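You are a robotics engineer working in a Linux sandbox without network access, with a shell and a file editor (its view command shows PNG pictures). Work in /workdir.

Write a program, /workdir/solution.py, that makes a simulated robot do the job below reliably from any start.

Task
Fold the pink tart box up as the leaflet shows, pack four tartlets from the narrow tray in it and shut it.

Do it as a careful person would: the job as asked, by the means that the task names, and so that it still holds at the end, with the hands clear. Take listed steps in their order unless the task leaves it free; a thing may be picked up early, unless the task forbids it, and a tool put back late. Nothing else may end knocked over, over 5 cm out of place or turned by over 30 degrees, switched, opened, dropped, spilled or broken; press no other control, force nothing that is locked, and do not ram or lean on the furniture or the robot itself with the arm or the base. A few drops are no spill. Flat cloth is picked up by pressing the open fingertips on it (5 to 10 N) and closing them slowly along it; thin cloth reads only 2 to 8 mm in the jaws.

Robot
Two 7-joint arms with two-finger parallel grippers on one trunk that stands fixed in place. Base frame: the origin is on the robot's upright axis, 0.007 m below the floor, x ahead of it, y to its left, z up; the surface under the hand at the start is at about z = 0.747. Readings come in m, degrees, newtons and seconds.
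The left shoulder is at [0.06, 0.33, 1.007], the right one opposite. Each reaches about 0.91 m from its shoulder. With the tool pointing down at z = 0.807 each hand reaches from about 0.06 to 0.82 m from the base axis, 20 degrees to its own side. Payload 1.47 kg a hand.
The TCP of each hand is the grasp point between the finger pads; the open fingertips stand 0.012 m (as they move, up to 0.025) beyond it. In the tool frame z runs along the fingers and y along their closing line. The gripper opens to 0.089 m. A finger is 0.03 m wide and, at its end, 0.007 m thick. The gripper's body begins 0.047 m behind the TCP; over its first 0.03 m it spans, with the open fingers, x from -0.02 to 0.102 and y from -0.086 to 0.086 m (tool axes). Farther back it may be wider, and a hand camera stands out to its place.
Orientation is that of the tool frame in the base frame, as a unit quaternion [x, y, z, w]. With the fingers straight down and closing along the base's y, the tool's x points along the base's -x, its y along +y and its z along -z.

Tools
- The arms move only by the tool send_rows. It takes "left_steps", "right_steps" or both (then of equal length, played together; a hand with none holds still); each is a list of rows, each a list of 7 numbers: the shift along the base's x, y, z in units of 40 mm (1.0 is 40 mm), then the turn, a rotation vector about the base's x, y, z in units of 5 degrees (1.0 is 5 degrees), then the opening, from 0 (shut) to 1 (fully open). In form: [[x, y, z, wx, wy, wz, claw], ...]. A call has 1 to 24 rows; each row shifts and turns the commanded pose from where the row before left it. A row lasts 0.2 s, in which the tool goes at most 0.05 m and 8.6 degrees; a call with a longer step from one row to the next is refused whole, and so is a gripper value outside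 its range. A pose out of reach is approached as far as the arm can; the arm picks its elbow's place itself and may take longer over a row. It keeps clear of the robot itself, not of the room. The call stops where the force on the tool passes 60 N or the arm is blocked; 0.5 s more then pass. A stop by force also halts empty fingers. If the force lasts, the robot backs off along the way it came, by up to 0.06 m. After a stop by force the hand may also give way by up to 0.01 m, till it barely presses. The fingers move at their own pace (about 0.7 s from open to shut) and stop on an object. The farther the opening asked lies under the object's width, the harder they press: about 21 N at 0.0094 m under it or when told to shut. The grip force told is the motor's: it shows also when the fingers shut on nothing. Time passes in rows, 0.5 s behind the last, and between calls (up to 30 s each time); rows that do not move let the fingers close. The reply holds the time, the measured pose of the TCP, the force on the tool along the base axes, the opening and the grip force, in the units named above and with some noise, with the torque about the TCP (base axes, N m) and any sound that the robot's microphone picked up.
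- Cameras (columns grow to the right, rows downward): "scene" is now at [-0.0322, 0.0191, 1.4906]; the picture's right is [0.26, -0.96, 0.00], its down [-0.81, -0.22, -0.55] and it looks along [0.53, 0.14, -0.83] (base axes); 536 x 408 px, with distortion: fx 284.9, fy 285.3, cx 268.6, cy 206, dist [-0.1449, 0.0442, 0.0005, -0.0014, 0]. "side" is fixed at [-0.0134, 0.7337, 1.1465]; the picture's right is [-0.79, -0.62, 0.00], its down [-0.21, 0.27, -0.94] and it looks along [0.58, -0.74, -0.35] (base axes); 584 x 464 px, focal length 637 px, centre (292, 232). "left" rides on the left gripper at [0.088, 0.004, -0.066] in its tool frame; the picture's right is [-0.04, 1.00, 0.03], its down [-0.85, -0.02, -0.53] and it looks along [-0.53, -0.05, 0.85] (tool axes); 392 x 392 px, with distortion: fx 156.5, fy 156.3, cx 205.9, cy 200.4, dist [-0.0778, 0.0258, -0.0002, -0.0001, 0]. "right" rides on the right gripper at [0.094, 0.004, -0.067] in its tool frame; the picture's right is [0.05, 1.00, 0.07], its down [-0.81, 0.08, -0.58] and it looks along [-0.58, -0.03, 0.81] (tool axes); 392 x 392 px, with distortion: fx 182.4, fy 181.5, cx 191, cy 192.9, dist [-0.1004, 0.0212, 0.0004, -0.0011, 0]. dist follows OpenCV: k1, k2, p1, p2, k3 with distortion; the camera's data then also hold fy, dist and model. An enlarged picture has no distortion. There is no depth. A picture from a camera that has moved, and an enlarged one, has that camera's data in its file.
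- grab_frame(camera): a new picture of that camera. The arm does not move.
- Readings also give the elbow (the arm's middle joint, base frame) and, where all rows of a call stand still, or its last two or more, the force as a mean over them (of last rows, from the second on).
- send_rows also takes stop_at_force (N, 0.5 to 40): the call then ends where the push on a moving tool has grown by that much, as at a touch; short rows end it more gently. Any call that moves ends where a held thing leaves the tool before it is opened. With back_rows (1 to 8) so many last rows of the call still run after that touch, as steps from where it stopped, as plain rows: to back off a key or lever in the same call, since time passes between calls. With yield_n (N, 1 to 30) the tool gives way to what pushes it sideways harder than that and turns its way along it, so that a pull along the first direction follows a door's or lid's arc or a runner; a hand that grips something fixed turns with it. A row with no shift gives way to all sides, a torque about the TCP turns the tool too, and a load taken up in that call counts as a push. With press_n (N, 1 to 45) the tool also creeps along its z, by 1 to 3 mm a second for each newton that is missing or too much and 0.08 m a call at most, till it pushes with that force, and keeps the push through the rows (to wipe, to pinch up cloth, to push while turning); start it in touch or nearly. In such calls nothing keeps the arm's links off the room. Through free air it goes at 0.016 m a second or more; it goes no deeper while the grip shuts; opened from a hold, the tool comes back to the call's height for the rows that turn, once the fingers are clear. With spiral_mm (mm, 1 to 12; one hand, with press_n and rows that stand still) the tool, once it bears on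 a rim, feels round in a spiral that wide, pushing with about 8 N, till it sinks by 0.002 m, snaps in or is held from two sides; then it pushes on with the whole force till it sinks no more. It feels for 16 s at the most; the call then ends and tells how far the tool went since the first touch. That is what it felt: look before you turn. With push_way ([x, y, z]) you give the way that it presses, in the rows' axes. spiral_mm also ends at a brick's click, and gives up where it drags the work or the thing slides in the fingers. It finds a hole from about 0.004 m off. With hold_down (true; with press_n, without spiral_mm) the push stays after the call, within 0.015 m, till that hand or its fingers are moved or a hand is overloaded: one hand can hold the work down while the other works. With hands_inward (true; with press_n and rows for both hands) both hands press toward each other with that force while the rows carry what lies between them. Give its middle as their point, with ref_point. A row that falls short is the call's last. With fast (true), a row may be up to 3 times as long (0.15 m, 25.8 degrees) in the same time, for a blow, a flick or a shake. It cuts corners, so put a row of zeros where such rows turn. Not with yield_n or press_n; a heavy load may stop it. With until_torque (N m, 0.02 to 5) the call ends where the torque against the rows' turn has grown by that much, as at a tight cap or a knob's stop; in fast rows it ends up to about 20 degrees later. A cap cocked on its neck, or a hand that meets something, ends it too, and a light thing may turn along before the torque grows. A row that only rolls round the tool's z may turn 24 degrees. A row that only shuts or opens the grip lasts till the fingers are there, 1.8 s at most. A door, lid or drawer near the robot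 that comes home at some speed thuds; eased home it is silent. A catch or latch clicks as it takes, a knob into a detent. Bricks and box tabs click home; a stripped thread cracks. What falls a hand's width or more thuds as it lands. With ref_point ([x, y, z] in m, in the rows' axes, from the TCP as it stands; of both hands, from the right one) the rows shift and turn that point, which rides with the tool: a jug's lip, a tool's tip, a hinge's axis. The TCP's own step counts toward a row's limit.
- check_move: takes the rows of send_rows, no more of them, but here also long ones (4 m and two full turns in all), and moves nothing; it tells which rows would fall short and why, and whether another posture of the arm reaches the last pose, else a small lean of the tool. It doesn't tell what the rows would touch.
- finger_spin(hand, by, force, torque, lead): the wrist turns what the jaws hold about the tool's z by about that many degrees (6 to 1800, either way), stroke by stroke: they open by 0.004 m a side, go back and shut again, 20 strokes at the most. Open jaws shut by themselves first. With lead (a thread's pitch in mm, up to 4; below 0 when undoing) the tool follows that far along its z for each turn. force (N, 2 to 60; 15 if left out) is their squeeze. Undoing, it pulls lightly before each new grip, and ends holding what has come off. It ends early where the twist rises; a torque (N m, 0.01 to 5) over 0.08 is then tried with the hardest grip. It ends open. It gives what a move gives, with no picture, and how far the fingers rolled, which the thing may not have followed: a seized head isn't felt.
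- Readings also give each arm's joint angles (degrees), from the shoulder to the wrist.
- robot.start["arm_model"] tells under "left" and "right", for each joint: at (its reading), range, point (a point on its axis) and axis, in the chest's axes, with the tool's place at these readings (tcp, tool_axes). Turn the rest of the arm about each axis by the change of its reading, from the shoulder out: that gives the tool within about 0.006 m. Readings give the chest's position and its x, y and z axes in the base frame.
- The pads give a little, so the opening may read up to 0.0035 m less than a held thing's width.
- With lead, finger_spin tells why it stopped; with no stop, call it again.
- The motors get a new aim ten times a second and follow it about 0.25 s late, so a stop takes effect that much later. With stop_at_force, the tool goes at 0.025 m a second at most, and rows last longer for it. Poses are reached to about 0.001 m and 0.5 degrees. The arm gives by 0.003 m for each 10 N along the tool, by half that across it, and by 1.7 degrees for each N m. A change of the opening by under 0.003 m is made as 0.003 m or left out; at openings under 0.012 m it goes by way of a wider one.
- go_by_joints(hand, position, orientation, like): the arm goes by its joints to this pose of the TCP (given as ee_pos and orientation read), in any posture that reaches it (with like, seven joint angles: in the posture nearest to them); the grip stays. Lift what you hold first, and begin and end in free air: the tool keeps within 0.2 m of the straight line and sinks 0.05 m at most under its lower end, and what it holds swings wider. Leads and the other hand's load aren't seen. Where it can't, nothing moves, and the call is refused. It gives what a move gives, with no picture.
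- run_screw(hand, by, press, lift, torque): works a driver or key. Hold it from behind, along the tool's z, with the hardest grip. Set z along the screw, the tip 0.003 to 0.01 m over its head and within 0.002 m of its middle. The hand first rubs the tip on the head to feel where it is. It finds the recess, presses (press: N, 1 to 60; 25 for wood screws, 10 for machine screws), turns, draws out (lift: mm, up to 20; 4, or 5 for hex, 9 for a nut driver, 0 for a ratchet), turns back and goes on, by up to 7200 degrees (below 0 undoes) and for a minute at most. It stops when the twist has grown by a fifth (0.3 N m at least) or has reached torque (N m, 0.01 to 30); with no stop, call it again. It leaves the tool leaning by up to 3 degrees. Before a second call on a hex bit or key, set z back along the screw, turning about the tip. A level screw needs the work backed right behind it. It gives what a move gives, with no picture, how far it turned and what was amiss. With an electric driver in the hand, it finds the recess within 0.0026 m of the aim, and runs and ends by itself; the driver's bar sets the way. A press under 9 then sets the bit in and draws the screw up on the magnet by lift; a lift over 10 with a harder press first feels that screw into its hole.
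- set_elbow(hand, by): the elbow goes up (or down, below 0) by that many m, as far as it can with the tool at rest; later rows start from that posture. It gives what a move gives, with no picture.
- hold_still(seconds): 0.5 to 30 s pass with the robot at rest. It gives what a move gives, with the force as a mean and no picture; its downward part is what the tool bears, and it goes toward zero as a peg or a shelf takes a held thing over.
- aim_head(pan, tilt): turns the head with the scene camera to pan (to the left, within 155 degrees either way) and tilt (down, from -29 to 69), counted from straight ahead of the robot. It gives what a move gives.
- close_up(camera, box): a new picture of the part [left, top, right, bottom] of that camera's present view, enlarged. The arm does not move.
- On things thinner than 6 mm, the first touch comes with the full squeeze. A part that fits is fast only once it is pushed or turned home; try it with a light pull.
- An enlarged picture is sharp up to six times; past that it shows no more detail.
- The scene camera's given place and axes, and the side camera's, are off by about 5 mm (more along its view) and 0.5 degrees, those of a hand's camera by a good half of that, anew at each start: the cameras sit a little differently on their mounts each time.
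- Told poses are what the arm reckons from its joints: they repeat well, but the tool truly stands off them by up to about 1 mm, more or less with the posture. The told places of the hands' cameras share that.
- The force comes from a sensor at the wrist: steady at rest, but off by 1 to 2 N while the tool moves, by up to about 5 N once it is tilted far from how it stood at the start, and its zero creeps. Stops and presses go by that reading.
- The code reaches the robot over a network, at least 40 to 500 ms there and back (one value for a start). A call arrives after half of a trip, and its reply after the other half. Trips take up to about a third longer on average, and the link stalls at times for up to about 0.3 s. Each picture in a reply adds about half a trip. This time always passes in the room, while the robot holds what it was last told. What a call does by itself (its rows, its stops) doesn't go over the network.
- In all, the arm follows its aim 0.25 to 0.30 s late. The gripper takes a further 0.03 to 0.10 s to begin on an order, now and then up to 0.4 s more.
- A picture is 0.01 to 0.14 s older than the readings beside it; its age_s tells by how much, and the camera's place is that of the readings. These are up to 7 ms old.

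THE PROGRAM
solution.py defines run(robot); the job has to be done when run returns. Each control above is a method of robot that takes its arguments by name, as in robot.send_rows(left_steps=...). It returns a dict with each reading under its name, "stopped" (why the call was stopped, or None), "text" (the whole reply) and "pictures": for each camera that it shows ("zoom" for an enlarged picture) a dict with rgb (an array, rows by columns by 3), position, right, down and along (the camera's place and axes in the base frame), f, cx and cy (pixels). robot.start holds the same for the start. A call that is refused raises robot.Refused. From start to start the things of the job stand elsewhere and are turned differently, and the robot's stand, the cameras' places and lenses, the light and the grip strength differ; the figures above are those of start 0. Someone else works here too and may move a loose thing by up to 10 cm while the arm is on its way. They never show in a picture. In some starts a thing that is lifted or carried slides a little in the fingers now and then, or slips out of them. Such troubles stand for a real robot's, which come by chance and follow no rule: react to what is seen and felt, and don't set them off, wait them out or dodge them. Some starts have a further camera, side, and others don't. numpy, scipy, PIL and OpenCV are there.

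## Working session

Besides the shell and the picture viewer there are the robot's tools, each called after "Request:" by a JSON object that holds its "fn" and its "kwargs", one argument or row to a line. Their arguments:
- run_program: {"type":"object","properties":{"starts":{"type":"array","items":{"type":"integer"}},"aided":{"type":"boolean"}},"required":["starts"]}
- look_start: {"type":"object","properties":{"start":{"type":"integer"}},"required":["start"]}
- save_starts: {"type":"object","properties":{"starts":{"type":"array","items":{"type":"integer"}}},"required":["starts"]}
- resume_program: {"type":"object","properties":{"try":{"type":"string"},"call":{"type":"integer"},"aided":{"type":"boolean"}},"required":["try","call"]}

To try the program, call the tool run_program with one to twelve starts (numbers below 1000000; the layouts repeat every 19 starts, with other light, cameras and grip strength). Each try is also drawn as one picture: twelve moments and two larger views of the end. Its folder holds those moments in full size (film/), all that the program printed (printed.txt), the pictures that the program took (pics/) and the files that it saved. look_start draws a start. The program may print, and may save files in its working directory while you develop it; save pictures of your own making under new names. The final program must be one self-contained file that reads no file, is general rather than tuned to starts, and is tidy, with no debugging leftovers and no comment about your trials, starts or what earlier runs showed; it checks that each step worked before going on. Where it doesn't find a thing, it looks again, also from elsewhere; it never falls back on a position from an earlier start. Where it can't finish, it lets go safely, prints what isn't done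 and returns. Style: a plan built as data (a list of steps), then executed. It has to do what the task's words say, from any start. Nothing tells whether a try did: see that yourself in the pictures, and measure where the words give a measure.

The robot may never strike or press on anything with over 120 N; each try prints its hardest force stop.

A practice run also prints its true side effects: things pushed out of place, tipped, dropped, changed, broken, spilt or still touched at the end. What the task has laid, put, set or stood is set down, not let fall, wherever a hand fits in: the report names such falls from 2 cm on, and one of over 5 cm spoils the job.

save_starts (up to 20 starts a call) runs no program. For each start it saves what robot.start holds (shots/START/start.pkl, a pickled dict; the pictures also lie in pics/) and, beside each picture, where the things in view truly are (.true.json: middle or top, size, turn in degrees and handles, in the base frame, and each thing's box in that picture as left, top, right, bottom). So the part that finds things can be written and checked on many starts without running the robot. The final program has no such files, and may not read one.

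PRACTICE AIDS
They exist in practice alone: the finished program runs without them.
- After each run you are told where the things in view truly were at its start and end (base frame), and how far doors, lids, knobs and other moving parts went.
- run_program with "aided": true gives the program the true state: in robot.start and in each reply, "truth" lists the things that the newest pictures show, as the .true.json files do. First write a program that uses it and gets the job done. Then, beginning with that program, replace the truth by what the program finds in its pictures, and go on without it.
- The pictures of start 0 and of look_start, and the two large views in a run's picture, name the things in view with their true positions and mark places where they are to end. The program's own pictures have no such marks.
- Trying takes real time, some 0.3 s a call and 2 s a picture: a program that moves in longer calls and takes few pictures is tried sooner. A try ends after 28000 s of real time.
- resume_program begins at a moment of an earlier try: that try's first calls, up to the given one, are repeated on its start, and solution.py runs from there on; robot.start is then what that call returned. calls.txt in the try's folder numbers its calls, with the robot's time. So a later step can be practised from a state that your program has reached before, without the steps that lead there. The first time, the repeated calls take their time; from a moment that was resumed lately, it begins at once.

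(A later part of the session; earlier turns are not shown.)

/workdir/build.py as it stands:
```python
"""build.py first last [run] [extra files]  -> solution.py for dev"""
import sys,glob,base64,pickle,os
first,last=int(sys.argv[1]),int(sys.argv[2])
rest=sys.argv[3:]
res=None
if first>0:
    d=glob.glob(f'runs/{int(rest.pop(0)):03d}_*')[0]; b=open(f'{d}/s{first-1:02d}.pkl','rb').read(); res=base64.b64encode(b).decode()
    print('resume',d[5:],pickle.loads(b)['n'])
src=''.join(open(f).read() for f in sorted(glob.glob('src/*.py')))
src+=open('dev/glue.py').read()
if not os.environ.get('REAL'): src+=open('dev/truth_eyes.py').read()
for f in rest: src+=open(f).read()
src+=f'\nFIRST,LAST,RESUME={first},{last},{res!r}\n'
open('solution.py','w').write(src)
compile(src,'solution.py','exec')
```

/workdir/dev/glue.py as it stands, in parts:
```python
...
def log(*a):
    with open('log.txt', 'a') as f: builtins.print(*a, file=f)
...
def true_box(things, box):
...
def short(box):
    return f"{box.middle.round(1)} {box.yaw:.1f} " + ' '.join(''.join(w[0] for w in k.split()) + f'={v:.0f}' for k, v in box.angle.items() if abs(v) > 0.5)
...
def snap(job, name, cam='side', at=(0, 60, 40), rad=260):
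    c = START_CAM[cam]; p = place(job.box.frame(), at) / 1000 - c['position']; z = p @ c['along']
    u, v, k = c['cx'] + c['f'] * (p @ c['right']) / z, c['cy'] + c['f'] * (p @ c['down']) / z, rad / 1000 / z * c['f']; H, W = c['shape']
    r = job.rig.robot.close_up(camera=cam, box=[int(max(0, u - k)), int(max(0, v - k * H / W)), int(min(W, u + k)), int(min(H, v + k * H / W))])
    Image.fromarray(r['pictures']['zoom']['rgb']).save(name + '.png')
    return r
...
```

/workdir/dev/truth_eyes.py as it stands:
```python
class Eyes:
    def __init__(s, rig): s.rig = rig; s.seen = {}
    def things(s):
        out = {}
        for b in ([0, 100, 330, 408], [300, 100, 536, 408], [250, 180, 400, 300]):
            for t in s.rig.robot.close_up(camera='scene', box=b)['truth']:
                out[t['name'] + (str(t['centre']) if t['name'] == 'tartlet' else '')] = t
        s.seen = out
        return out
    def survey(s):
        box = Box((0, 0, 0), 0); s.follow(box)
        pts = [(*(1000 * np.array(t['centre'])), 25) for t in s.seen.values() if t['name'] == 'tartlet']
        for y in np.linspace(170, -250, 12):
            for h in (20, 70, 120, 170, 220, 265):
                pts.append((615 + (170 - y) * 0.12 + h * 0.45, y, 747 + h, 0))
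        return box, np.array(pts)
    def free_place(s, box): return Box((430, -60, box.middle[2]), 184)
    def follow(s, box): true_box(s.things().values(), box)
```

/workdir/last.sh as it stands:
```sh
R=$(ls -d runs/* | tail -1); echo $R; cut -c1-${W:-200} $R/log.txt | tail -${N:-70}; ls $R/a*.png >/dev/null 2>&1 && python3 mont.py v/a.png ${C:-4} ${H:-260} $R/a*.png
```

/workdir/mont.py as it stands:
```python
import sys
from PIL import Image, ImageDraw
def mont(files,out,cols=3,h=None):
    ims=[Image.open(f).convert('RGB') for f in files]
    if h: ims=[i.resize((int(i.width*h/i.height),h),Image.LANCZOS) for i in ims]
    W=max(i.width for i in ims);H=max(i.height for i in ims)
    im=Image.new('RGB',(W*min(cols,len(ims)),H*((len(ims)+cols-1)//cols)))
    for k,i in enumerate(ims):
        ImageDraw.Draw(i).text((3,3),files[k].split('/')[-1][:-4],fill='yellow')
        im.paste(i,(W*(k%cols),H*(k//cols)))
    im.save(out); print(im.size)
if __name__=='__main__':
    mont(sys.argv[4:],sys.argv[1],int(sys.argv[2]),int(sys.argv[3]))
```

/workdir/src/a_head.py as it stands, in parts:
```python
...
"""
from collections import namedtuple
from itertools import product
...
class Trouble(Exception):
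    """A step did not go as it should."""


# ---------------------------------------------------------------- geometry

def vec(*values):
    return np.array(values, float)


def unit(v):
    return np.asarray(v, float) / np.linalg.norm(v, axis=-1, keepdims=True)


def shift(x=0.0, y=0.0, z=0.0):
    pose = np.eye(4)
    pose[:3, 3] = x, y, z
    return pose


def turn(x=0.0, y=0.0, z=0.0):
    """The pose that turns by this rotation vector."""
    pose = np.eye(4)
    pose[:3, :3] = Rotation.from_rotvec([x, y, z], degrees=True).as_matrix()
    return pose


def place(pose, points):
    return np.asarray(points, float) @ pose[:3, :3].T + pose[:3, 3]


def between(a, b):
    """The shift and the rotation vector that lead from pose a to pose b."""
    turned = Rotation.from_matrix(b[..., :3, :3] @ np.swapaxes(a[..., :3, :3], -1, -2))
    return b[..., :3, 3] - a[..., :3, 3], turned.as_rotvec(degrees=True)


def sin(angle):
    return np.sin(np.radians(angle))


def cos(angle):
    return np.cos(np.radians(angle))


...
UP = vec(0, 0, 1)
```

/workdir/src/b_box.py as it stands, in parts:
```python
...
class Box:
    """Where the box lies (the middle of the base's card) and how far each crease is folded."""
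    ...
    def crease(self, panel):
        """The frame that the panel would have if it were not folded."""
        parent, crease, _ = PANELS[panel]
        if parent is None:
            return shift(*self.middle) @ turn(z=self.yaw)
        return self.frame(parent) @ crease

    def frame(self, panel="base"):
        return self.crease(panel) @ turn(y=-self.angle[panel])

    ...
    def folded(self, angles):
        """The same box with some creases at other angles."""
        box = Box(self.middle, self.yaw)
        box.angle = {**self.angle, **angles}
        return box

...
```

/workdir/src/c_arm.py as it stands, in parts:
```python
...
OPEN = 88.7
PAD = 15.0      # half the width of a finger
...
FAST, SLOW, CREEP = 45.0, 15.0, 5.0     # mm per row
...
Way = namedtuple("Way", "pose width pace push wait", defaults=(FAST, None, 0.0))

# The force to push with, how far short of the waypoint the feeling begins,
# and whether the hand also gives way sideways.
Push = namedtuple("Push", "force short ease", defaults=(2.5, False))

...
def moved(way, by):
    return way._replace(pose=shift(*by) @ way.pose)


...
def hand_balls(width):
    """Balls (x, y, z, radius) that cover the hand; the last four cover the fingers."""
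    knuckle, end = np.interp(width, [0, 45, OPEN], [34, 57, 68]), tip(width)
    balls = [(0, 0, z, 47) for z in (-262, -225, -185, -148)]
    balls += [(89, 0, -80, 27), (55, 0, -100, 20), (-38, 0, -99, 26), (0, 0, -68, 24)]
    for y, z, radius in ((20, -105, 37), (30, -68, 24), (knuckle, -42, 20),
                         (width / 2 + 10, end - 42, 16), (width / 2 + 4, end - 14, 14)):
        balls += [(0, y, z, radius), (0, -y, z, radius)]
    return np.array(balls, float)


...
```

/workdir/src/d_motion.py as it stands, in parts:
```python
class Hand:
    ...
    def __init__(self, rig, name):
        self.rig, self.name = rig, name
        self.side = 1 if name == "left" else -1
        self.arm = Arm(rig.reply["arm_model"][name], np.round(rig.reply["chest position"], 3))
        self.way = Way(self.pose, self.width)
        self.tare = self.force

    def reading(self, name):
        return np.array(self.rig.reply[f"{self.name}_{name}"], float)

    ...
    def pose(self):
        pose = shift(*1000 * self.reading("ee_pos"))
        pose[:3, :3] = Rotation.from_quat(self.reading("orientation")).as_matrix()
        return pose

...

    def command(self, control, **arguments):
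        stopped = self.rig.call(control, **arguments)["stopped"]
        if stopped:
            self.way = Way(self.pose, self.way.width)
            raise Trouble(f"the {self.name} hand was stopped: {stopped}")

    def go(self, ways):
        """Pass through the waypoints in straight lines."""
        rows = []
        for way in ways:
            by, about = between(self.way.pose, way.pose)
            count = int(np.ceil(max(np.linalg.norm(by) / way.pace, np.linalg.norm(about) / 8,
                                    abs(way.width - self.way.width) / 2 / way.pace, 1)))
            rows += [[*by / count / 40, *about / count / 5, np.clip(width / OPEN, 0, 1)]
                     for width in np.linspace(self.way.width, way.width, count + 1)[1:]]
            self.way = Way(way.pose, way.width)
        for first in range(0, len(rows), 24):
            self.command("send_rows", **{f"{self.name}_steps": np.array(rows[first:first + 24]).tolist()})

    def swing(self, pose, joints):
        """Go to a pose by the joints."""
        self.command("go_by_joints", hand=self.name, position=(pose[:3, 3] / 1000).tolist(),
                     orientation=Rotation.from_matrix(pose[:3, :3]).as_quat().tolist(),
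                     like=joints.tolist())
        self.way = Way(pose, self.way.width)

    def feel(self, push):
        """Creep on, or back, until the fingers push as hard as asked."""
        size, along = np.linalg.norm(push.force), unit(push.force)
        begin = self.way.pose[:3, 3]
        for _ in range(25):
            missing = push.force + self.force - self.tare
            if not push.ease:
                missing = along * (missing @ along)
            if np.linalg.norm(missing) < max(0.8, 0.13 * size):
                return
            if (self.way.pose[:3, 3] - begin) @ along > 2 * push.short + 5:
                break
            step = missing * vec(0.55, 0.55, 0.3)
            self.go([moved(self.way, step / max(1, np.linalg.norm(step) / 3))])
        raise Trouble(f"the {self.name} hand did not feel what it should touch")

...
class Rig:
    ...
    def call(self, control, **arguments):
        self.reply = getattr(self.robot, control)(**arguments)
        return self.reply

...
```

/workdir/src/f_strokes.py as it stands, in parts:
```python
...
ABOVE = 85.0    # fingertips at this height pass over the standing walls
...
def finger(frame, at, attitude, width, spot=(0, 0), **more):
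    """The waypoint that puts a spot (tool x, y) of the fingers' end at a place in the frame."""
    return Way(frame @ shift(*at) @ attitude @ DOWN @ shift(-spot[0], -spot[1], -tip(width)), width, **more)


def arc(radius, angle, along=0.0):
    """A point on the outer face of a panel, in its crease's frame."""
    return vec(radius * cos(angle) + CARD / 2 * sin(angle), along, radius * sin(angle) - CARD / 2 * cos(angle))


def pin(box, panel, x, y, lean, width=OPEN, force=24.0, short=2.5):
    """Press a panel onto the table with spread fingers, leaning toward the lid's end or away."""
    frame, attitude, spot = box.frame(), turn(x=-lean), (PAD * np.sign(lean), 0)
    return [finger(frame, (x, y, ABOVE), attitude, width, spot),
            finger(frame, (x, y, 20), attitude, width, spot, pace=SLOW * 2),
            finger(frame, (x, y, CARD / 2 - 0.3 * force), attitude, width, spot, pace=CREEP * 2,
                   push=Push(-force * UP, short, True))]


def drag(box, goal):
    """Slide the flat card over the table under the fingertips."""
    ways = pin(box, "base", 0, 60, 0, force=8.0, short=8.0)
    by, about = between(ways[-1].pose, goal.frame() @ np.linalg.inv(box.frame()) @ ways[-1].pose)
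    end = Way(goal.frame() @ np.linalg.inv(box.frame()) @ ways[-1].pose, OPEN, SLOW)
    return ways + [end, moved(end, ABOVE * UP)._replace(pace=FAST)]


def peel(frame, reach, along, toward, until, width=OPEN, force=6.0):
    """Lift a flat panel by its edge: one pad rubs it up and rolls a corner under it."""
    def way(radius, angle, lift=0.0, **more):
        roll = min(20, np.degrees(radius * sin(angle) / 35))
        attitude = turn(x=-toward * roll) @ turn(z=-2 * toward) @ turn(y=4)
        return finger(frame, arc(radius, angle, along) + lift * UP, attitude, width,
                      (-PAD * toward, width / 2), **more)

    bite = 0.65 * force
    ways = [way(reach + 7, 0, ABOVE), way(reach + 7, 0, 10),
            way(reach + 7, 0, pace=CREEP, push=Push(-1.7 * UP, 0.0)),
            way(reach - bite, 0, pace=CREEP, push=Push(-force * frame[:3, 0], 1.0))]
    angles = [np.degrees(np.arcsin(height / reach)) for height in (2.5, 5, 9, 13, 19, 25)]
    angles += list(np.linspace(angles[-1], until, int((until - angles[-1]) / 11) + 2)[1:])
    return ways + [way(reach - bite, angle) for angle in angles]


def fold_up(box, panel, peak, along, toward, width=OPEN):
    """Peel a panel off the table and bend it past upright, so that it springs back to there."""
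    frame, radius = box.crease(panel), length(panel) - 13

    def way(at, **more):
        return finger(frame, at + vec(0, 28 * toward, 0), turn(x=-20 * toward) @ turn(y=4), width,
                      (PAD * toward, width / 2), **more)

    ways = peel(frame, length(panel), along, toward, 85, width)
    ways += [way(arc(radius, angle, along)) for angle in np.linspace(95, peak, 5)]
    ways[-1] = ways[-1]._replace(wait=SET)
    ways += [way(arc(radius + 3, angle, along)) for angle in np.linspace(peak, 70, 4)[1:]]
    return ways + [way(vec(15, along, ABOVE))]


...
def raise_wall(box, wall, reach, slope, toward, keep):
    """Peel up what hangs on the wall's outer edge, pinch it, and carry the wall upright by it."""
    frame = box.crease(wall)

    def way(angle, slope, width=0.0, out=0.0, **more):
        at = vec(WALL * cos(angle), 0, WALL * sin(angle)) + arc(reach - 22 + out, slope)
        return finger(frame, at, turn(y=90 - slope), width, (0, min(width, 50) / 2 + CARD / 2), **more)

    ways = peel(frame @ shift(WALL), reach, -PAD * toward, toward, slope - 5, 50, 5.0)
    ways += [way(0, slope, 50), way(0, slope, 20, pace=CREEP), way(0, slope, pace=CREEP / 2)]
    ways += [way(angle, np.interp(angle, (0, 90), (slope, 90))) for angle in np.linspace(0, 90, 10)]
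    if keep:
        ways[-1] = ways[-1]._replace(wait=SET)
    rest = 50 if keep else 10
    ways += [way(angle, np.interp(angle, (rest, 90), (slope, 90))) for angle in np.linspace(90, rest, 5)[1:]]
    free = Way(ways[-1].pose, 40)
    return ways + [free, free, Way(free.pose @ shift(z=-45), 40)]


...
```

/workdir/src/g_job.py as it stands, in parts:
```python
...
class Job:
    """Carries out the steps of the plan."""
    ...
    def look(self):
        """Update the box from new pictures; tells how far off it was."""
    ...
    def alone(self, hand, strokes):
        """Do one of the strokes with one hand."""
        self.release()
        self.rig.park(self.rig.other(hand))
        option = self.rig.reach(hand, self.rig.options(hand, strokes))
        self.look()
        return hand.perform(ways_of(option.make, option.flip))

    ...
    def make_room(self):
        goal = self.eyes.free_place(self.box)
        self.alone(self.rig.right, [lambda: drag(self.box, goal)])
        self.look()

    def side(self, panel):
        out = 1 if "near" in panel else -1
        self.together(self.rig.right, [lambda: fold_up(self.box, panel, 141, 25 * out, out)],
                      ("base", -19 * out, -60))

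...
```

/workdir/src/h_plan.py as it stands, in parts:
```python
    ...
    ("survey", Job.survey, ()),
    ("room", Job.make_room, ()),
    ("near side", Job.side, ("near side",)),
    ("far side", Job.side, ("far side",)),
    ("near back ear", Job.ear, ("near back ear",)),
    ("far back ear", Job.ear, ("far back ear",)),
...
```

```bash
cd /workdir && cat runs/013_start0/calls_log.txt | sed 's/  */ /g' | cut -c1-150
```

```text
11 go_by_joints 0 L 3.9 [ 330.3 330. 1016.6] [ 0. 0. -0.1] 88.7 [ 463. -2.3 1084.2] [0. 0. 0.] 88.7
12 go_by_joints 0 R 2.2 [ 330.4 329.8 1017. ] [0.1 0.1 0. ] 88.7 [ 456.8 -105. 844.8] [ 0.2 -0.1 -0.1] 88.7
16 send_rows 6 R 2.6 [ 330.4 329.9 1017. ] [-0.1 0. 0. ] 88.7 [ 456.2 -104.6 766.1] [0.1 0. 0.1] 88.7
17 send_rows 1 R 0.9 [ 330.4 329.9 1017. ] [ 0. -0.2 0.2] 88.7 [ 456.1 -104.3 764.1] [0. 0. 0.1] 88.7
18 send_rows 1 R 0.9 [ 330.4 329.9 1017. ] [ 0.1 -0.1 0.3] 88.7 [ 456.2 -104.5 762.1] [-0.1 0. 0.2] 88.7
19 send_rows 1 R 0.9 [ 330.3 329.8 1017. ] [0. 0.1 0.1] 88.7 [ 456. -104.3 761. ] [-1.5 -1.1 4.7] 88.7
20 send_rows 1 R 0.9 [ 330.3 329.9 1017. ] [ 0.1 -0.1 0.1] 88.7 [ 456. -104.3 760.9] [-0.5 -0.9 6.1] 88.7
21 send_rows 1 R 0.9 [ 330.3 329.8 1017. ] [0.3 0.3 0.2] 88.7 [ 456. -104.3 760.9] [-0.6 -1. 6.1] 88.7
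22 send_rows 1 R 0.9 [ 330.3 329.8 1017. ] [0. 0. 0.4] 88.7 [ 455.9 -104.4 760.9] [ 0.4 -0.9 7.2] 89.2
23 send_rows 1 R 0.9 [ 330.3 329.9 1017. ] [0.3 0. 0.3] 88.7 [ 455.9 -104.4 760.9] [0.2 0.7 7.1] 89.2
24 send_rows 1 R 0.9 [ 330.3 329.9 1017. ] [0.3 0. 0.2] 88.7 [ 455.9 -104.4 760.9] [0.2 0.6 7.1] 89.2
25 send_rows 1 R 0.9 [ 330.3 329.9 1017. ] [0.1 0. 0.3] 88.7 [ 455.9 -104.4 760.9] [ 0.4 -0.8 7.4] 89.2
26 send_rows 4 R 1.7 [ 330.1 329.7 1017.1] [0. 0. 0.2] 88.7 [ 432.1 -120.5 841.1] [0. 0.2 0. ] 88.7
34 go_by_joints 0 R 3.8 [ 330.1 329.6 1017.1] [0.2 0.2 0.1] 88.7 [ 330.4 -330.3 1017.3] [ 0.2 0. -0.1] 88.7
35 go_by_joints 0 L 2.7 [436.3 7.6 910.6] [0.3 0. 0.3] 88.7 [ 330.1 -329.6 1017.5] [ 0.1 -0.1 -0.2] 88.7
36 send_rows 2 L 1.2 [436.3 6.6 850.6] [0.1 0.3 0.6] 88.7 [ 330.2 -329.7 1017.5] [ 0.1 -0.2 -0.1] 88.7
37 go_by_joints 0 R 4.8 [436. 6.9 850.5] [0. 0.2 0.2] 88.7 [ 350.2 -122.2 847.3] [-0.1 -0.3 0. ] 88.7
41 send_rows 7 L 2.8 [436.2 6.8 766.3] [-3.2 2.8 11.7] 89.2 [ 350.1 -122.4 847.5] [-0.2 -0.3 0. ] 88.7
42 send_rows 1 L 0.9 [436.2 6.8 766.2] [-2.8 2.8 15.4] 89.2 [ 350.1 -122.4 847.5] [-0.1 -0.3 0. ] 88.7
43 send_rows 1 L 0.9 [436.1 6.8 766.2] [-0.8 0.6 17.8] 89.2 [ 350.1 -122.4 847.5] [-0.1 -0.3 0. ] 88.7
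44 send_rows 1 L 0.9 [436.1 6.8 766.1] [-2.1 1.6 21.8] 89.2 [ 350. -122.4 847.5] [-0.1 -0.3 0. ] 88.7
45 send_rows 1 L 0.9 [436.1 6.9 766.1] [-0.3 0.7 23. ] 89.2 [ 350. -122.4 847.5] [-0.2 -0.3 -0.1] 88.7
49 send_rows 5 R 2.4 [436. 6.8 766.1] [-0.8 1. 23. ] 89.2 [ 349.7 -122.6 762.5] [0.8 0. 0.7] 88.7
50 send_rows 1 R 0.9 [436. 6.8 766.1] [-0.5 1. 23. ] 89.2 [ 349.4 -122.7 762.5] [ 0.5 -0.3 0.3] 88.7
51 send_rows 1 R 0.9 [436. 6.8 766.1] [-0.5 0.7 22.9] 89.2 [ 349.6 -122.6 762.3] [-1.1 -1. 2.5] 88.7
52 send_rows 1 R 0.9 [436. 6.8 766.1] [-0.5 0.9 22.8] 89.2 [ 349.6 -122.6 762.3] [-1.1 -1.1 2.6] 88.7
53 send_rows 1 R 0.9 [436. 6.8 766.1] [-0.3 0.8 22.6] 89.2 [ 350.7 -122.1 762.5] [ 0.3 0. -0.1] 88.7
54 send_rows 1 R 0.9 [436. 6.8 766.1] [-0.5 0.6 22.9] 89.2 [ 350.5 -122.2 762.4] [ 0.6 -0.4 2.1] 88.7
55 send_rows 2 R 1.2 [436. 6.8 766.1] [-0.5 0.8 22.9] 89.2 [ 357.5 -119.8 761.9] [-3.1 -1.2 4.7] 88.7
56 send_rows 1 R 0.8 [436. 6.8 766.1] [-0.3 0.7 22.6] 89.2 [ 357.9 -119.6 761.8] [-5.2 -1.6 4.4] 89.2
57 send_rows 1 R 1.0 [436. 6.8 766.1] [-0.1 0.5 22.6] 89.2 [ 357.9 -119.6 761.8] [-5.2 -1.6 4.2] 89.2
58 send_rows 1 R 0.9 [436. 6.8 766.1] [-0.2 0.8 22.5] 89.2 [ 358. -119.6 761.8] [-5.7 -2. 4.8] 89.2
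59 send_rows 17 R 4.1 [436.4 7. 766.1] [ 0.3 0.5 22.1] 89.2 [439.1 -94.5 793.7] [-3.9 -1.1 1.2] 88.7
60 hold_still 0 R 4.7 [436.4 7. 766.1] [-0.3 0.6 22.4] 89.2 [439.5 -94.5 793.5] [-3.3 -0.9 0.8] 88.7
61 send_rows 4 R 1.6 [436.4 7. 766.1] [-0.3 0.8 22.4] 89.2 [ 395.7 -109.5 851.7] [ 0.1 -0.2 -0.2] 88.7
66 send_rows 5 L 2.9 [435.8 7. 850.9] [0.2 0.2 0.1] 88.7 [ 396. -109.3 851.4] [ 0.1 -0.2 -0.2] 88.7
```

View /workdir/v/a.png

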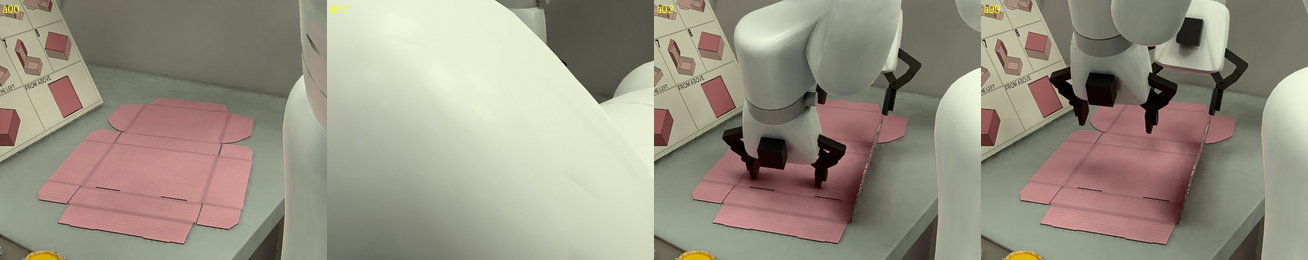

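```bash
cd /workdir && cat > ed.py <<'EOF'
def sub(f,*pairs):
    f=f if '/' in f else __import__('glob').glob(f'/workdir/src/{f}*')[0]
    s=open(f).read()
    for a,b in zip(pairs[::2],pairs[1::2]):
        assert s.count(a)==1,(f,s.count(a),a)
        s=s.replace(a,b)
    open(f,'w').write(s)
def fn(f,start,end,new):
    f=f if '/' in f else __import__('glob').glob(f'/workdir/src/{f}*')[0]
    s=open(f).read(); i=s.index(start); j=s.index(end,i+1) if end else len(s)
    open(f,'w').write(s[:i]+new+s[j:])
EOF
python3 - <<'EOF'
from ed import *
sub('c_','(knuckle, -42, 20)','(knuckle, end - 60 - width / 11, 19)',
'''# The force to push with, how far short of the waypoint the feeling begins,
# and whether the hand also gives way sideways.
Push = namedtuple("Push", "force short ease", defaults=(2.5, False))''','''# The force to push with, how far it may be off, how far short of the waypoint the feeling
# begins, and whether the hand also gives way sideways.
Push = namedtuple("Push", "force slack short ease", defaults=(0.0, False))''')
sub('d_','''        size, along = np.linalg.norm(push.force), unit(push.force)
        begin = self.way.pose[:3, 3]''','''        along, begin = unit(push.force), self.way.pose[:3, 3]''','< max(0.8, 0.13 * size)','< push.slack','vec(0.55, 0.55, 0.3)','vec(0.6, 0.6, 0.4)')
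sub('f_','short=2.5):','short=0.0):','CARD / 2 - 0.3 * force','CARD / 2 - 0.45 * force','Push(-force * UP, short, True)','Push(-force * UP, force / 4, short, True)',
'way(reach + 7, 0, pace=CREEP, push=Push(-1.7 * UP, 0.0))','way(reach + 7, 0, -0.3, pace=CREEP, push=Push(-2.5 * UP, 1.4))','Push(-force * frame[:3, 0], 1.0)','Push(-force * frame[:3, 0], 1.2)',
'OPEN, SLOW)\n','OPEN, CREEP, wait=0.5)\n')
sub('g_','("base", -19 * out, -60))','("base", -8 * out, -60, 64))')
EOF
cat > dev/x.py <<'EOF'
def extra(job):
    h=job.rig.right
    job.alone(h,[lambda: pin(job.box,"base",0,60,0,force=8.0,short=3.0)])
    for by in (3,3,3,6,10):
        h.go([moved(h.way,vec(0,-by,0))._replace(pace=3)]); log(h.force,h.pose[:3,3])
    job.look(); log(short(job.box))
    for i in range(3):
        p=h.way.pose
        h.go([Way(p@turn(z=a),OPEN) for a in (1.5,3,4.5)]); log(h.force,h.reading('wrist_torque')*10)
    job.look(); log(short(job.box))
    job.rig.call('send_rows',right_steps=[[0,0.1,0,0,0,0,1]]*6,press_n=8); log(h.force,h.pose[:3,3])
    job.look(); log(short(job.box))
EOF
python3 build.py 0 0 dev/x.py
```

```text
(no output)
```

Request:
{"fn": "run_program", "kwargs": {
  "starts": [0],
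  "aided": true
}}

```text
start 0: the program ran to its end; ended at 24 s after 36 calls; force stops 0; side effects: party box is still touched; picture: runs/014_start0/film.png
truly, at the start (base frame, m): pink tart box middle [0.437, -0.048, 0.748], turned -161.0 degrees; tartlet middle [0.451, 0.305, 0.762], turned 161.0 degrees; pink tart box inside top [0.437, -0.049, 0.749], turned -161.0 degrees; tartlet middle [0.525, 0.272, 0.762], turned -20.0 degrees; tartlet middle [0.379, 0.278, 0.762], turned 145.0 degrees; tartlet middle [0.593, 0.288, 0.762], turned 19.0 degrees; pump barrel middle [0.347, 0.425, 0.771], turned -139.0 degrees; pink tart box left side middle [0.544, -0.011, 0.748], turned to -0.0 degrees (shut 90.0, open 0.0); pink tart box front wall middle [0.399, 0.062, 0.748], turned to -0.0 degrees (shut 90.0, open 0.0); seal ring middle [0.29, 0.365, 0.751], turned -45.0 degrees; pink tart box left front ear middle [0.506, 0.099, 0.748], turned to -0.0 degrees (shut 90.0, open 0.0); plunger spring middle [0.455, 0.381, 0.759], turned -77.0 degrees; pink tart box wall top middle [0.389, 0.09, 0.748], turned to -0.0 degrees (shut 90.0, open 0.0); narrow tray middle [0.492, 0.284, 0.751], turned -95.0 degrees; pink tart box inner wall middle [0.38, 0.118, 0.748], turned to -0.0 degrees (shut 90.0, open 0.0); pink tart box right side middle [0.33, -0.085, 0.748], turned to -0.0 degrees (shut 90.0, open 0.0)
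truly, at the end (base frame, m): pink tart box middle [0.439, -0.049, 0.748], turned -161.0 degrees; tartlet middle [0.451, 0.305, 0.762], turned 161.0 degrees; pink tart box inside top [0.439, -0.05, 0.749], turned -161.0 degrees; tartlet middle [0.525, 0.272, 0.762], turned -20.0 degrees; tartlet middle [0.379, 0.278, 0.762], turned 145.0 degrees; tartlet middle [0.593, 0.288, 0.762], turned 19.0 degrees; pink tart box back wall middle [0.477, -0.159, 0.748], turned to 0.0 degrees (shut 90.0, open 0.0); pink tart box right back ear middle [0.37, -0.196, 0.748], turned to 0.0 degrees (shut 90.0, open 0.0); pink tart box right side middle [0.332, -0.086, 0.748], turned to 0.0 degrees (shut 90.0, open 0.0); pink tart box left back ear middle [0.583, -0.122, 0.748], turned to 0.0 degrees (shut 90.0, open 0.0); pink tart box left side middle [0.546, -0.012, 0.748], turned to 0.0 degrees (shut 90.0, open 0.0); pink tart box lid middle [0.514, -0.266, 0.748], turned to -0.0 degrees (shut 90.0, open 0.0); pink tart box front wall middle [0.401, 0.061, 0.748], turned to 0.0 degrees (shut 90.0, open 0.0); pink tart box right lid wing middle [0.417, -0.304, 0.748], turned to 0.0 degrees (shut 90.0, open 0.0); pink tart box left lid wing middle [0.614, -0.236, 0.748], turned to 0.0 degrees (shut 90.0, open 0.0); pink tart box wall top middle [0.391, 0.089, 0.748], turned to 0.0 degrees (shut 90.0, open 0.0)
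truly, parts that move: pink tart box left side turns from 90 (shut) to 0 (open) degrees: -0 at the start, -0 to -0 on the way, 0 at the end; pink tart box front wall turns from 90 (shut) to 0 (open) degrees: -0 at the start, -0 to -0 on the way, 0 at the end; pink tart box left front ear turns from 90 (shut) to 0 (open) degrees: -0 at the start, -0 to -0 on the way, -0 at the end; pink tart box wall top turns from 90 (shut) to 0 (open) degrees: -0 at the start, -0 to -0 on the way, 0 at the end; pink tart box inner wall turns from 90 (shut) to 0 (open) degrees: -0 at the start, -0 to -0 on the way, -0 at the end; pink tart box right side turns from 90 (shut) to 0 (open) degrees: -0 at the start, -0 to -0 on the way, 0 at the end; pink tart box back wall turns from 90 (shut) to 0 (open) degrees: -0 at the start, -0 to -0 on the way, 0 at the end; pink tart box right back ear turns from 90 (shut) to 0 (open) degrees: 0 at the start, 0 to 0 on the way, 0 at the end
```

```bash
cd /workdir && bash last.sh
```

```text
runs/014_start0
== 0 survey t=0 real=5 call=10 [436.9 -48.2 748. ] 199.0 
[-0.6  3.4  7.1] [ 456.2 -104.9  761.1]
[-1.4  3.1  7.3] [ 455.8 -107.7  760.7]
[-1.1  3.9  6.9] [ 456.1 -110.3  760.8]
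[0.  3.2 6.1] [ 456.3 -116.2  760.5]
[-0.1  3.3  6.1] [ 456.2 -126.4  760.6]
[439.2 -65.6 748. ] 199.3 
[0.3 1.6 6.9] [ 0.2 -0.9  2. ]
[0.8 0.7 6.8] [ 0.1 -0.2  2. ]
[0.3 1.  6.9] [ 0.1 -0.4  2.3]
[439.3 -65.9 748. ] 199.2 
[ 0.1 -3.7  6.4] [ 457.  -107.4  760.5]
[438.8 -48.8 748. ] 199.1 
(327, 260)
```

```bash
cd /workdir && python3 - <<'EOF'
from ed import *
fn('f_','def drag(','def peel(','''def let_go(way, width=40.0):
    """Open the jaws and draw the fingers back."""
    free = Way(way.pose, width)
    return [free, free, Way(way.pose @ shift(z=-55), width)]


def tow(box, panel, goal):
    """Pinch a standing side and slide the box by it to where the goal lies."""
    angle = box.angle[panel]

    def way(part, radius, width, lift=0.0, **more):
        there = Box(box.middle + part * (goal.middle - box.middle), box.yaw + part * (goal.yaw - box.yaw))
        return finger(there.crease(panel), (radius * cos(angle), 0, radius * sin(angle) + lift),
                      turn(y=90 - angle), width, **more)

    ways = [way(0, ABOVE, 50), way(0, 30, 50), way(0, 30, 0, pace=CREEP)]
    ways += [way(part, 30, 0, 3, pace=SLOW) for part in np.linspace(0, 1, 9)]
    ways.append(way(1, 30, 0, wait=0.5))
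    return ways + let_go(ways[-1])


''')
sub('f_','''    free = Way(ways[-1].pose, 40)
    return ways + [free, free, Way(free.pose @ shift(z=-45), 40)]
''','''    return ways + let_go(ways[-1])
''')
sub('g_','drag(self.box, goal)','tow(self.box, "near side", goal)')
sub('h_','''    ("room", Job.make_room, ()),
    ("near side", Job.side, ("near side",)),
''','''    ("near side", Job.side, ("near side",)),
    ("room", Job.make_room, ()),
''')
EOF
python3 build.py 0 9
```

```text
(no output)
```

Request:
{"fn": "run_program", "kwargs": {
  "starts": [0],
  "aided": true
}}

```text
start 0: the program ran to its end; ended at 42 s after 35 calls; force stops 0; side effects: none; picture: runs/015_start0/film.png
truly, at the start (base frame, m): pink tart box middle [0.437, -0.048, 0.748], turned -161.0 degrees; tartlet middle [0.451, 0.305, 0.762], turned 161.0 degrees; pink tart box inside top [0.437, -0.049, 0.749], turned -161.0 degrees; tartlet middle [0.525, 0.272, 0.762], turned -20.0 degrees; tartlet middle [0.379, 0.278, 0.762], turned 145.0 degrees; tartlet middle [0.593, 0.288, 0.762], turned 19.0 degrees; pump barrel middle [0.347, 0.425, 0.771], turned -139.0 degrees; pink tart box left side middle [0.544, -0.011, 0.748], turned to -0.0 degrees (shut 90.0, open 0.0); pink tart box front wall middle [0.399, 0.062, 0.748], turned to -0.0 degrees (shut 90.0, open 0.0); seal ring middle [0.29, 0.365, 0.751], turned -45.0 degrees; pink tart box left front ear middle [0.506, 0.099, 0.748], turned to -0.0 degrees (shut 90.0, open 0.0); plunger spring middle [0.455, 0.381, 0.759], turned -77.0 degrees; pink tart box wall top middle [0.389, 0.09, 0.748], turned to -0.0 degrees (shut 90.0, open 0.0); narrow tray middle [0.492, 0.284, 0.751], turned -95.0 degrees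; pink tart box inner wall middle [0.38, 0.118, 0.748], turned to -0.0 degrees (shut 90.0, open 0.0); pink tart box right side middle [0.33, -0.085, 0.748], turned to -0.0 degrees (shut 90.0, open 0.0)
truly, at the end (base frame, m): pink tart box middle [0.443, -0.045, 0.748], turned -159.0 degrees; tartlet middle [0.451, 0.305, 0.762], turned 161.0 degrees; pink tart box inside top [0.443, -0.046, 0.749], turned -159.0 degrees; tartlet middle [0.525, 0.272, 0.762], turned -20.0 degrees; tartlet middle [0.379, 0.278, 0.762], turned 145.0 degrees; tartlet middle [0.593, 0.288, 0.762], turned 19.0 degrees; pink tart box front wall middle [0.401, 0.064, 0.748], turned to 0.0 degrees (shut 90.0, open 0.0); pink tart box wall top middle [0.391, 0.092, 0.748], turned to -0.0 degrees (shut 90.0, open 0.0); pink tart box right side middle [0.338, -0.085, 0.753], turned to 11.3 degrees (shut 90.0, open 0.0); pink tart box right back ear middle [0.379, -0.193, 0.753], turned to 0.0 degrees (shut 90.0, open 0.0); pink tart box inner wall middle [0.381, 0.119, 0.748], turned to -0.0 degrees (shut 90.0, open 0.0); pink tart box left side middle [0.549, -0.005, 0.748], turned to 0.0 degrees (shut 90.0, open 0.0); pink tart box back wall middle [0.484, -0.154, 0.748], turned to -0.0 degrees (shut 90.0, open 0.0); pink tart box left front ear middle [0.507, 0.104, 0.748], turned to 0.0 degrees (shut 90.0, open 0.0); pink tart box right front ear middle [0.297, 0.024, 0.753], turned to 0.0 degrees (shut 90.0, open 0.0); pink tart box left back ear middle [0.589, -0.113, 0.748], turned to 0.0 degrees (shut 90.0, open 0.0)
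truly, parts that move: pink tart box left side turns from 90 (shut) to 0 (open) degrees: -0 at the start, -0 to -0 on the way, 0 at the end; pink tart box front wall turns from 90 (shut) to 0 (open) degrees: -0 at the start, -0 to -0 on the way, 0 at the end; pink tart box left front ear turns from 90 (shut) to 0 (open) degrees: -0 at the start, -0 to -0 on the way, 0 at the end; pink tart box wall top turns from 90 (shut) to 0 (open) degrees: -0 at the start, -0 to -0 on the way, -0 at the end; pink tart box inner wall turns from 90 (shut) to 0 (open) degrees: -0 at the start, -0 to -0 on the way, -0 at the end; pink tart box right side turns from 90 (shut) to 0 (open) degrees: -0 at the start, -0 to 11.3 on the way, 11.3 at the end; pink tart box right front ear turns from 90 (shut) to 0 (open) degrees: -0 at the start, -0 to -0 on the way, 0 at the end; pink tart box back wall turns from 90 (shut) to 0 (open) degrees: -0 at the start, -0 to -0 on the way, -0 at the end
```

```bash
cd /workdir && bash last.sh
```

```text
runs/015_start0
== 0 survey t=0 real=5 call=10 [436.9 -48.2 748. ] 199.0 
pairs 24 8 [(7.2, (20,), True, None, False), (7.3, (20,), True, None, False)]
joints [ 40.   5.  -0. 137.  27.  23. 126.] [ 32. -12.   4. 153.  -1.  36. 110.] gap 50.0 room 33.0 39.0
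== 1 near side t=39 real=46 call=33 [443.6 -45.  747.9] 200.7 ns=11
  STOP stopped in row 5 (left hand): the held thing left the tool; the commanded pose is now the measured one
   self.alone(self.rig.right, [lambda: tow(self.box, "near side", goal)])
    ~~~~~~~~~~^^^^^^^^^^^^^^^^^^^^^^^^^^^^^^^^^^^^^^^^^^^^^^^^^^^^^^^^^^^^
  File "solution.py", line 641, in alone
    self.release()
    ~~~~~~~~~~~~^^
  File "solution.py", line 637, in release
    hand.go([moved(hand.way, 14 * UP)._replace(pace=CREEP), away])
    ~~~~~~~^^^^^^^^^^^^^^^^^^^^^^^^^^^^^^^^^^^^^^^^^^^^^^^^^^^^^^^
  File "solution.py", line 318, in go
    self.command("send_rows", **{f"{self.name}_steps": np.array(rows[first:first + 24]).tolist()})
    ~~~~~~~~~~~~^^^^^^^^^^^^^^^^^^^^^^^^^^^^^^^^^^^^^^^^^^^^^^^^^^^^^^^^^^^^^^^^^^^^^^^^^^^^^^^^^^
  File "solution.py", line 305, in command
    raise Trouble(f"the {self.name} hand was stopped: {stopped}")
<run_path>.Trouble: the left hand was stopped: stopped in row 5 (left hand): the held thing left the tool; the commanded pose is now the measured one

(981, 260)
```

```bash
cd /workdir && cat > cl.sh <<'EOF'
R=$(ls -d runs/* | tail -1); awk -v a=${1:-0} -v b=${2:-9999} '$1>=a && $1<=b' $R/calls_log.txt | sed 's/  */ /g; s/send_rows/r/; s/go_by_joints 0/J/; s/hold_still 0 R/H/; s/\[ /[/g; s/ \]/]/g' | cut -c1-150
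EOF
bash cl.sh
```

```text
11 J L 8.6 [367.7 94.2 967.] [0.2 0.3 0.2] 88.7 [463. -2.3 1084.3] [0. 0.2 0.1] 88.7
12 r 4 L 1.6 [427.8 4. 857.3] [0. 0.6 0.4] 63.9 [463. -2.3 1084.2] [0.2 -0.1 -0.1] 88.7
13 r 3 R 2.1 [427.5 4.2 857.3] [-0.1 0.2 0.3] 63.9 [462.8 -92.2 1124.4] [0.2 -0.1 -0.1] 88.7
14 J R 6.7 [427.5 4.3 857.3] [0.1 0.4 0.1] 63.9 [352.2 -120.5 907.5] [0.2 0. 0.1] 88.7
15 r 2 R 1.1 [427.5 4.3 857.3] [-0.1 0.3 0.4] 63.9 [351.9 -121.2 847.5] [0. -0.2 -0.1] 88.7
19 r 7 L 2.9 [428.4 4.5 771.2] [-4.2 3.9 18.1] 68.0 [351.7 -121.3 847.8] [0.2 -0.1 -0.1] 88.7
20 r 1 L 0.9 [428.2 4.4 770.9] [-3.7 3.5 21.1] 68.3 [351.7 -121.3 847.7] [0.3 -0.1 -0.1] 88.7
24 r 6 R 2.6 [428.2 4.3 770.9] [-3.7 3.1 21.] 68.9 [351.8 -121. 762.6] [0.6 0.3 0.4] 88.7
25 r 1 R 0.9 [428.2 4.3 770.9] [-3.8 3.4 20.9] 68.9 [351.6 -121. 762.4] [-1. -0.6 2.7] 88.7
26 r 3 R 1.3 [428.2 4.3 770.9] [-3.9 3.4 21.1] 68.3 [359.7 -117.8 762.] [-4.9 0.2 4.7] 89.2
27 r 17 R 4.1 [429.9 5. 770.4] [-1. 1.8 18.6] 68.3 [441. -92.7 793.4] [0.1 -0.2 -0.4] 88.7
28 H 4.7 [429.9 5. 770.4] [-0.8 1.8 18.6] 68.3 [440.6 -92.8 793.3] [0.2 -0.2 -0.2] 88.7
29 r 4 R 1.5 [429.9 4.9 770.4] [-1. 1.5 18.1] 68.3 [396.4 -108.8 851.6] [0.1 0.3 -0.3] 88.7
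34 r 5 L 2.4 [425.8 6.6 816.4] [-0.1 0.3 -0.4] 63.9 [397.2 -109. 851.4] [0.3 0.2 -0.2] 88.7
```

```bash
cd /workdir && cat > dev/x.py <<'EOF'
def extra(job):
    h=job.rig.right; job.look()
    ways=fold_up(job.box,"near side",141,25,1)
    off=(h.pose-ways[3].pose)[:3,3]+job.box.frame()[:3,:3]@vec(-1.3,0,-1.2)
    log(off)
    job.rig.robot.close_up(camera='side',box=[150,100,400,350])
    fr=job.box.crease("near side")
    h.way=moved(ways[3],off)
    for i,ch in enumerate(([4,5,6],[7],[8],[9],[10],[11],[12],[13],[14])):
        h.go([moved(ways[k],off) for k in ch])
        b=true_box(job.rig.reply['truth'],job.box.folded({}))
        A=place(np.linalg.inv(fr)@h.pose,(-15,OPEN/2,12))
        log(ch,'A',A,'F',fr[:3,:3].T@h.force,'hold',fr[:3,:3].T@job.rig.left.force,short(b))
        if i in (1,3,5): snap(job,f'a{i}','scene',(130,40,15),60)
EOF
python3 build.py 1 0 15 dev/x.py
```

```text
resume 015_start0 10
```

Request:
{"fn": "resume_program", "kwargs": {
  "try": "015_start0",
  "call": 26,
  "aided": true
}}

```text
start 0: the program ran to its end; ended at 41 s after 17 calls; force stops 0; side effects: party box is still touched; party box right side is still touched; picture: runs/016_start0/film.png
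truly, at the start (base frame, m): pink tart box middle [0.437, -0.048, 0.748], turned -161.0 degrees; tartlet middle [0.451, 0.305, 0.762], turned 161.0 degrees; pink tart box inside top [0.437, -0.049, 0.749], turned -161.0 degrees; tartlet middle [0.525, 0.272, 0.762], turned -20.0 degrees; tartlet middle [0.379, 0.278, 0.762], turned 145.0 degrees; tartlet middle [0.593, 0.288, 0.762], turned 19.0 degrees; pump barrel middle [0.347, 0.425, 0.771], turned -139.0 degrees; pink tart box left side middle [0.544, -0.011, 0.748], turned to -0.0 degrees (shut 90.0, open 0.0); pink tart box front wall middle [0.399, 0.062, 0.748], turned to -0.0 degrees (shut 90.0, open 0.0); seal ring middle [0.29, 0.365, 0.751], turned -45.0 degrees; pink tart box left front ear middle [0.506, 0.099, 0.748], turned to -0.0 degrees (shut 90.0, open 0.0); plunger spring middle [0.455, 0.381, 0.759], turned -77.0 degrees; pink tart box wall top middle [0.389, 0.09, 0.748], turned to -0.0 degrees (shut 90.0, open 0.0); narrow tray middle [0.492, 0.284, 0.751], turned -95.0 degrees; pink tart box inner wall middle [0.38, 0.118, 0.748], turned to -0.0 degrees (shut 90.0, open 0.0); pink tart box right side middle [0.33, -0.085, 0.748], turned to -0.0 degrees (shut 90.0, open 0.0)
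truly, at the end (base frame, m): pink tart box middle [0.44, -0.047, 0.748], turned -160.0 degrees; tartlet middle [0.451, 0.305, 0.762], turned 161.0 degrees; pink tart box inside top [0.44, -0.048, 0.749], turned -160.0 degrees; tartlet middle [0.525, 0.272, 0.762], turned -20.0 degrees; tartlet middle [0.379, 0.278, 0.762], turned 145.0 degrees; tartlet middle [0.593, 0.288, 0.762], turned 19.0 degrees; pink tart box right side middle [0.351, -0.079, 0.774], turned to 71.8 degrees (shut 90.0, open 0.0); pink tart box front wall middle [0.4, 0.063, 0.748], turned to 0.0 degrees (shut 90.0, open 0.0); pink tart box right back ear middle [0.39, -0.188, 0.773], turned to 0.0 degrees (shut 90.0, open 0.0); pink tart box wall top middle [0.39, 0.09, 0.748], turned to -0.0 degrees (shut 90.0, open 0.0); pink tart box back wall middle [0.479, -0.157, 0.748], turned to 0.0 degrees (shut 90.0, open 0.0); pink tart box left side middle [0.546, -0.009, 0.748], turned to 0.0 degrees (shut 90.0, open 0.0); pink tart box right front ear middle [0.312, 0.031, 0.773], turned to 0.0 degrees (shut 90.0, open 0.0); pink tart box inner wall middle [0.381, 0.117, 0.748], turned to -0.0 degrees (shut 90.0, open 0.0); pink tart box left front ear middle [0.507, 0.1, 0.748], turned to 0.0 degrees (shut 90.0, open 0.0); pink tart box left back ear middle [0.585, -0.119, 0.748], turned to 0.0 degrees (shut 90.0, open 0.0)
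truly, parts that move: pink tart box left side turns from 90 (shut) to 0 (open) degrees: -0 at the start, -0 to -0 on the way, 0 at the end; pink tart box front wall turns from 90 (shut) to 0 (open) degrees: -0 at the start, -0 to -0 on the way, 0 at the end; pink tart box left front ear turns from 90 (shut) to 0 (open) degrees: -0 at the start, -0 to -0 on the way, 0 at the end; pink tart box wall top turns from 90 (shut) to 0 (open) degrees: -0 at the start, -0 to -0 on the way, -0 at the end; pink tart box inner wall turns from 90 (shut) to 0 (open) degrees: -0 at the start, -0 to -0 on the way, -0 at the end; pink tart box right side turns from 90 (shut) to 0 (open) degrees: -0 at the start, -0 to 71.8 on the way, 71.8 at the end; pink tart box right front ear turns from 90 (shut) to 0 (open) degrees: -0 at the start, -0 to -0 on the way, 0 at the end; pink tart box back wall turns from 90 (shut) to 0 (open) degrees: -0 at the start, -0 to -0 on the way, 0 at the end
```

```bash
cd /workdir && H=330 bash last.sh
```

```text
runs/016_start0
[-1.5  0.6 -1.6]
[4, 5, 6] A [52.3 24.9  6.6] F [3.3 1.3 1.2] hold [ 2.3 -2.5 20.5] [437.8 -48.1 748. ] 199.2 ns=6
[7] A [51.7 25.2  9.5] F [2.9 0.6 0.1] hold [ 2.2 -2.6 20.7] [437.9 -48.1 747.8] 199.2 ns=8
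[8] A [50.8 25.1 14.7] F [ 4.2 -0.1 -1.4] hold [ 2.4 -2.6 20.4] [437.9 -48.2 747.9] 199.2 ns=13
[9] A [49.5 25.2 20. ] F [ 6.2  1.7 -0.9] hold [ 2.3 -2.7 20.6] [438.  -48.1 748. ] 199.2 ns=19
[10] A [45.9 25.3 27.5] F [7.3 1.  0.8] hold [ 2.  -2.4 20.3] [438.1 -48.2 747.8] 199.3 ns=28
[11] A [40.2 25.4 34.2] F [7.4 2.3 2.2] hold [ 1.3 -2.4 19.9] [439.7 -47.4 747.8] 199.7 ns=36
[12] A [34.1 25.3 41.3] F [10.1  1.9  6.6] hold [ 1.5 -2.3 19.4] [439.8 -47.4 747.8] 199.7 ns=46
[13] A [25.3 25.2 47.2] F [7.5 1.1 8.1] hold [ 1.3 -1.8 19.4] [439.6 -47.3 747.9] 199.6 ns=58
[14] A [14.4 24.7 48.6] F [2.3 0.3 1.2] hold [ 1.8 -2.5 19.9] [439.6 -47.2 747.8] 199.7 ns=72
(1299, 330)
```

View /workdir/v/a.png

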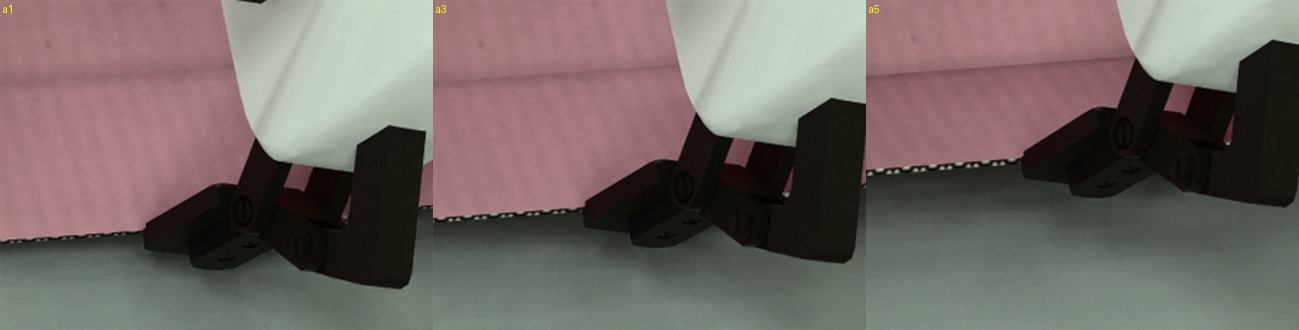

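```bash
cd /workdir && python3 - <<'EOF'
from ed import *
fn('d_','    def command(','    def swing(','''    def command(self, control, **arguments):
        stopped = self.rig.call(control, **arguments)["stopped"]
        if stopped:
            self.way = Way(self.pose, self.way.width)
            raise (Slipped if "left the tool" in stopped else Trouble)(f"the {self.name} hand {stopped}")

    def go(self, ways):
        """Pass through the waypoints in straight lines."""
        track = [self.way]
        for way in ways:
            last = track[-1]
            by, about = between(last.pose, way.pose)
            count = int(np.ceil(max(np.linalg.norm(by) / way.pace, np.linalg.norm(about) / 7.5,
                                    abs(way.width - last.width) / 2 / way.pace, 1)))
            for part in np.linspace(0, 1, count + 1)[1:]:
                pose = turn(*part * about) @ last.pose
                pose[:3, 3] = last.pose[:3, 3] + part * by
                track.append(Way(pose, last.width + part * (way.width - last.width)))
        track = track[1:]
        while track:
            chunk, track = track[:24], track[24:]
            rows = [[*(between(a.pose, b.pose) / vec([40], [5])).ravel(), np.clip(b.width / OPEN, 0, 1)]
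                    for a, b in zip([self.way] + chunk, chunk)]
            self.way = chunk[-1]
            try:
                self.command("send_rows", **{f"{self.name}_steps": np.array(rows).tolist()})
            except Slipped as slip:
                # Fingers that were only pressed apart read as a grip, and as a slip afterwards.
                if self.laden:
                    raise
                track = chunk[int(re.search(r"row (\\d+)|$", str(slip)).group(1) or len(chunk)) - 1:] + track
                return self.go(track)

''')
sub('d_','''        self.tare = self.force

    def reading''','''        self.tare = self.force
        self.laden = False

    def reading''')
sub('a_','from collections','import re\nfrom collections','''should."""

''','''should."""


class Slipped(Trouble):
    """What the jaws held has left them."""

''')
sub('f_','force / 4, short','force / 7, short')
fn('f_','def peel(','def fold_up','''def peel(frame, reach, along, toward, until, width=OPEN, force=6.0):
    """Lift a flat panel by its edge: one pad rubs it up and rolls a corner under it."""
    def way(angle, out, up, **more):
        roll = min(20, np.degrees((reach * sin(angle) + min(up, 2 * angle)) / 35))
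        attitude = turn(x=-toward * roll) @ turn(z=-2 * toward) @ turn(y=4)
        return finger(frame, arc(reach, angle, along) + vec(out, 0, up), attitude, width,
                      (-PAD * toward, width / 2), **more)

    bite = 0.65 * force
    ways = [way(0, 7, ABOVE), way(0, 7, 10), way(0, 7, -0.3, pace=CREEP, push=Push(-2.5 * UP, 1.4)),
            way(0, -bite, 0, pace=CREEP, push=Push(-force * frame[:3, 0], 1.2))]
    angles = [np.degrees(np.arcsin(height / reach)) for height in (2, 4, 7, 10, 13, 17, 21, 25)]
    angles += list(np.linspace(angles[-1], until, int((until - angles[-1]) / 8) + 2)[1:])
    return ways + [way(angle, -bite * np.interp(angle, (18, 35, 55), (1, 0.35, 0.1)),
                       np.interp(angle, (0, 10, 45, 80), (0, 2, 2, -4)), pace=2 * SLOW) for angle in angles]


''')
EOF
python3 build.py 0 9
```

```text
(no output)
```

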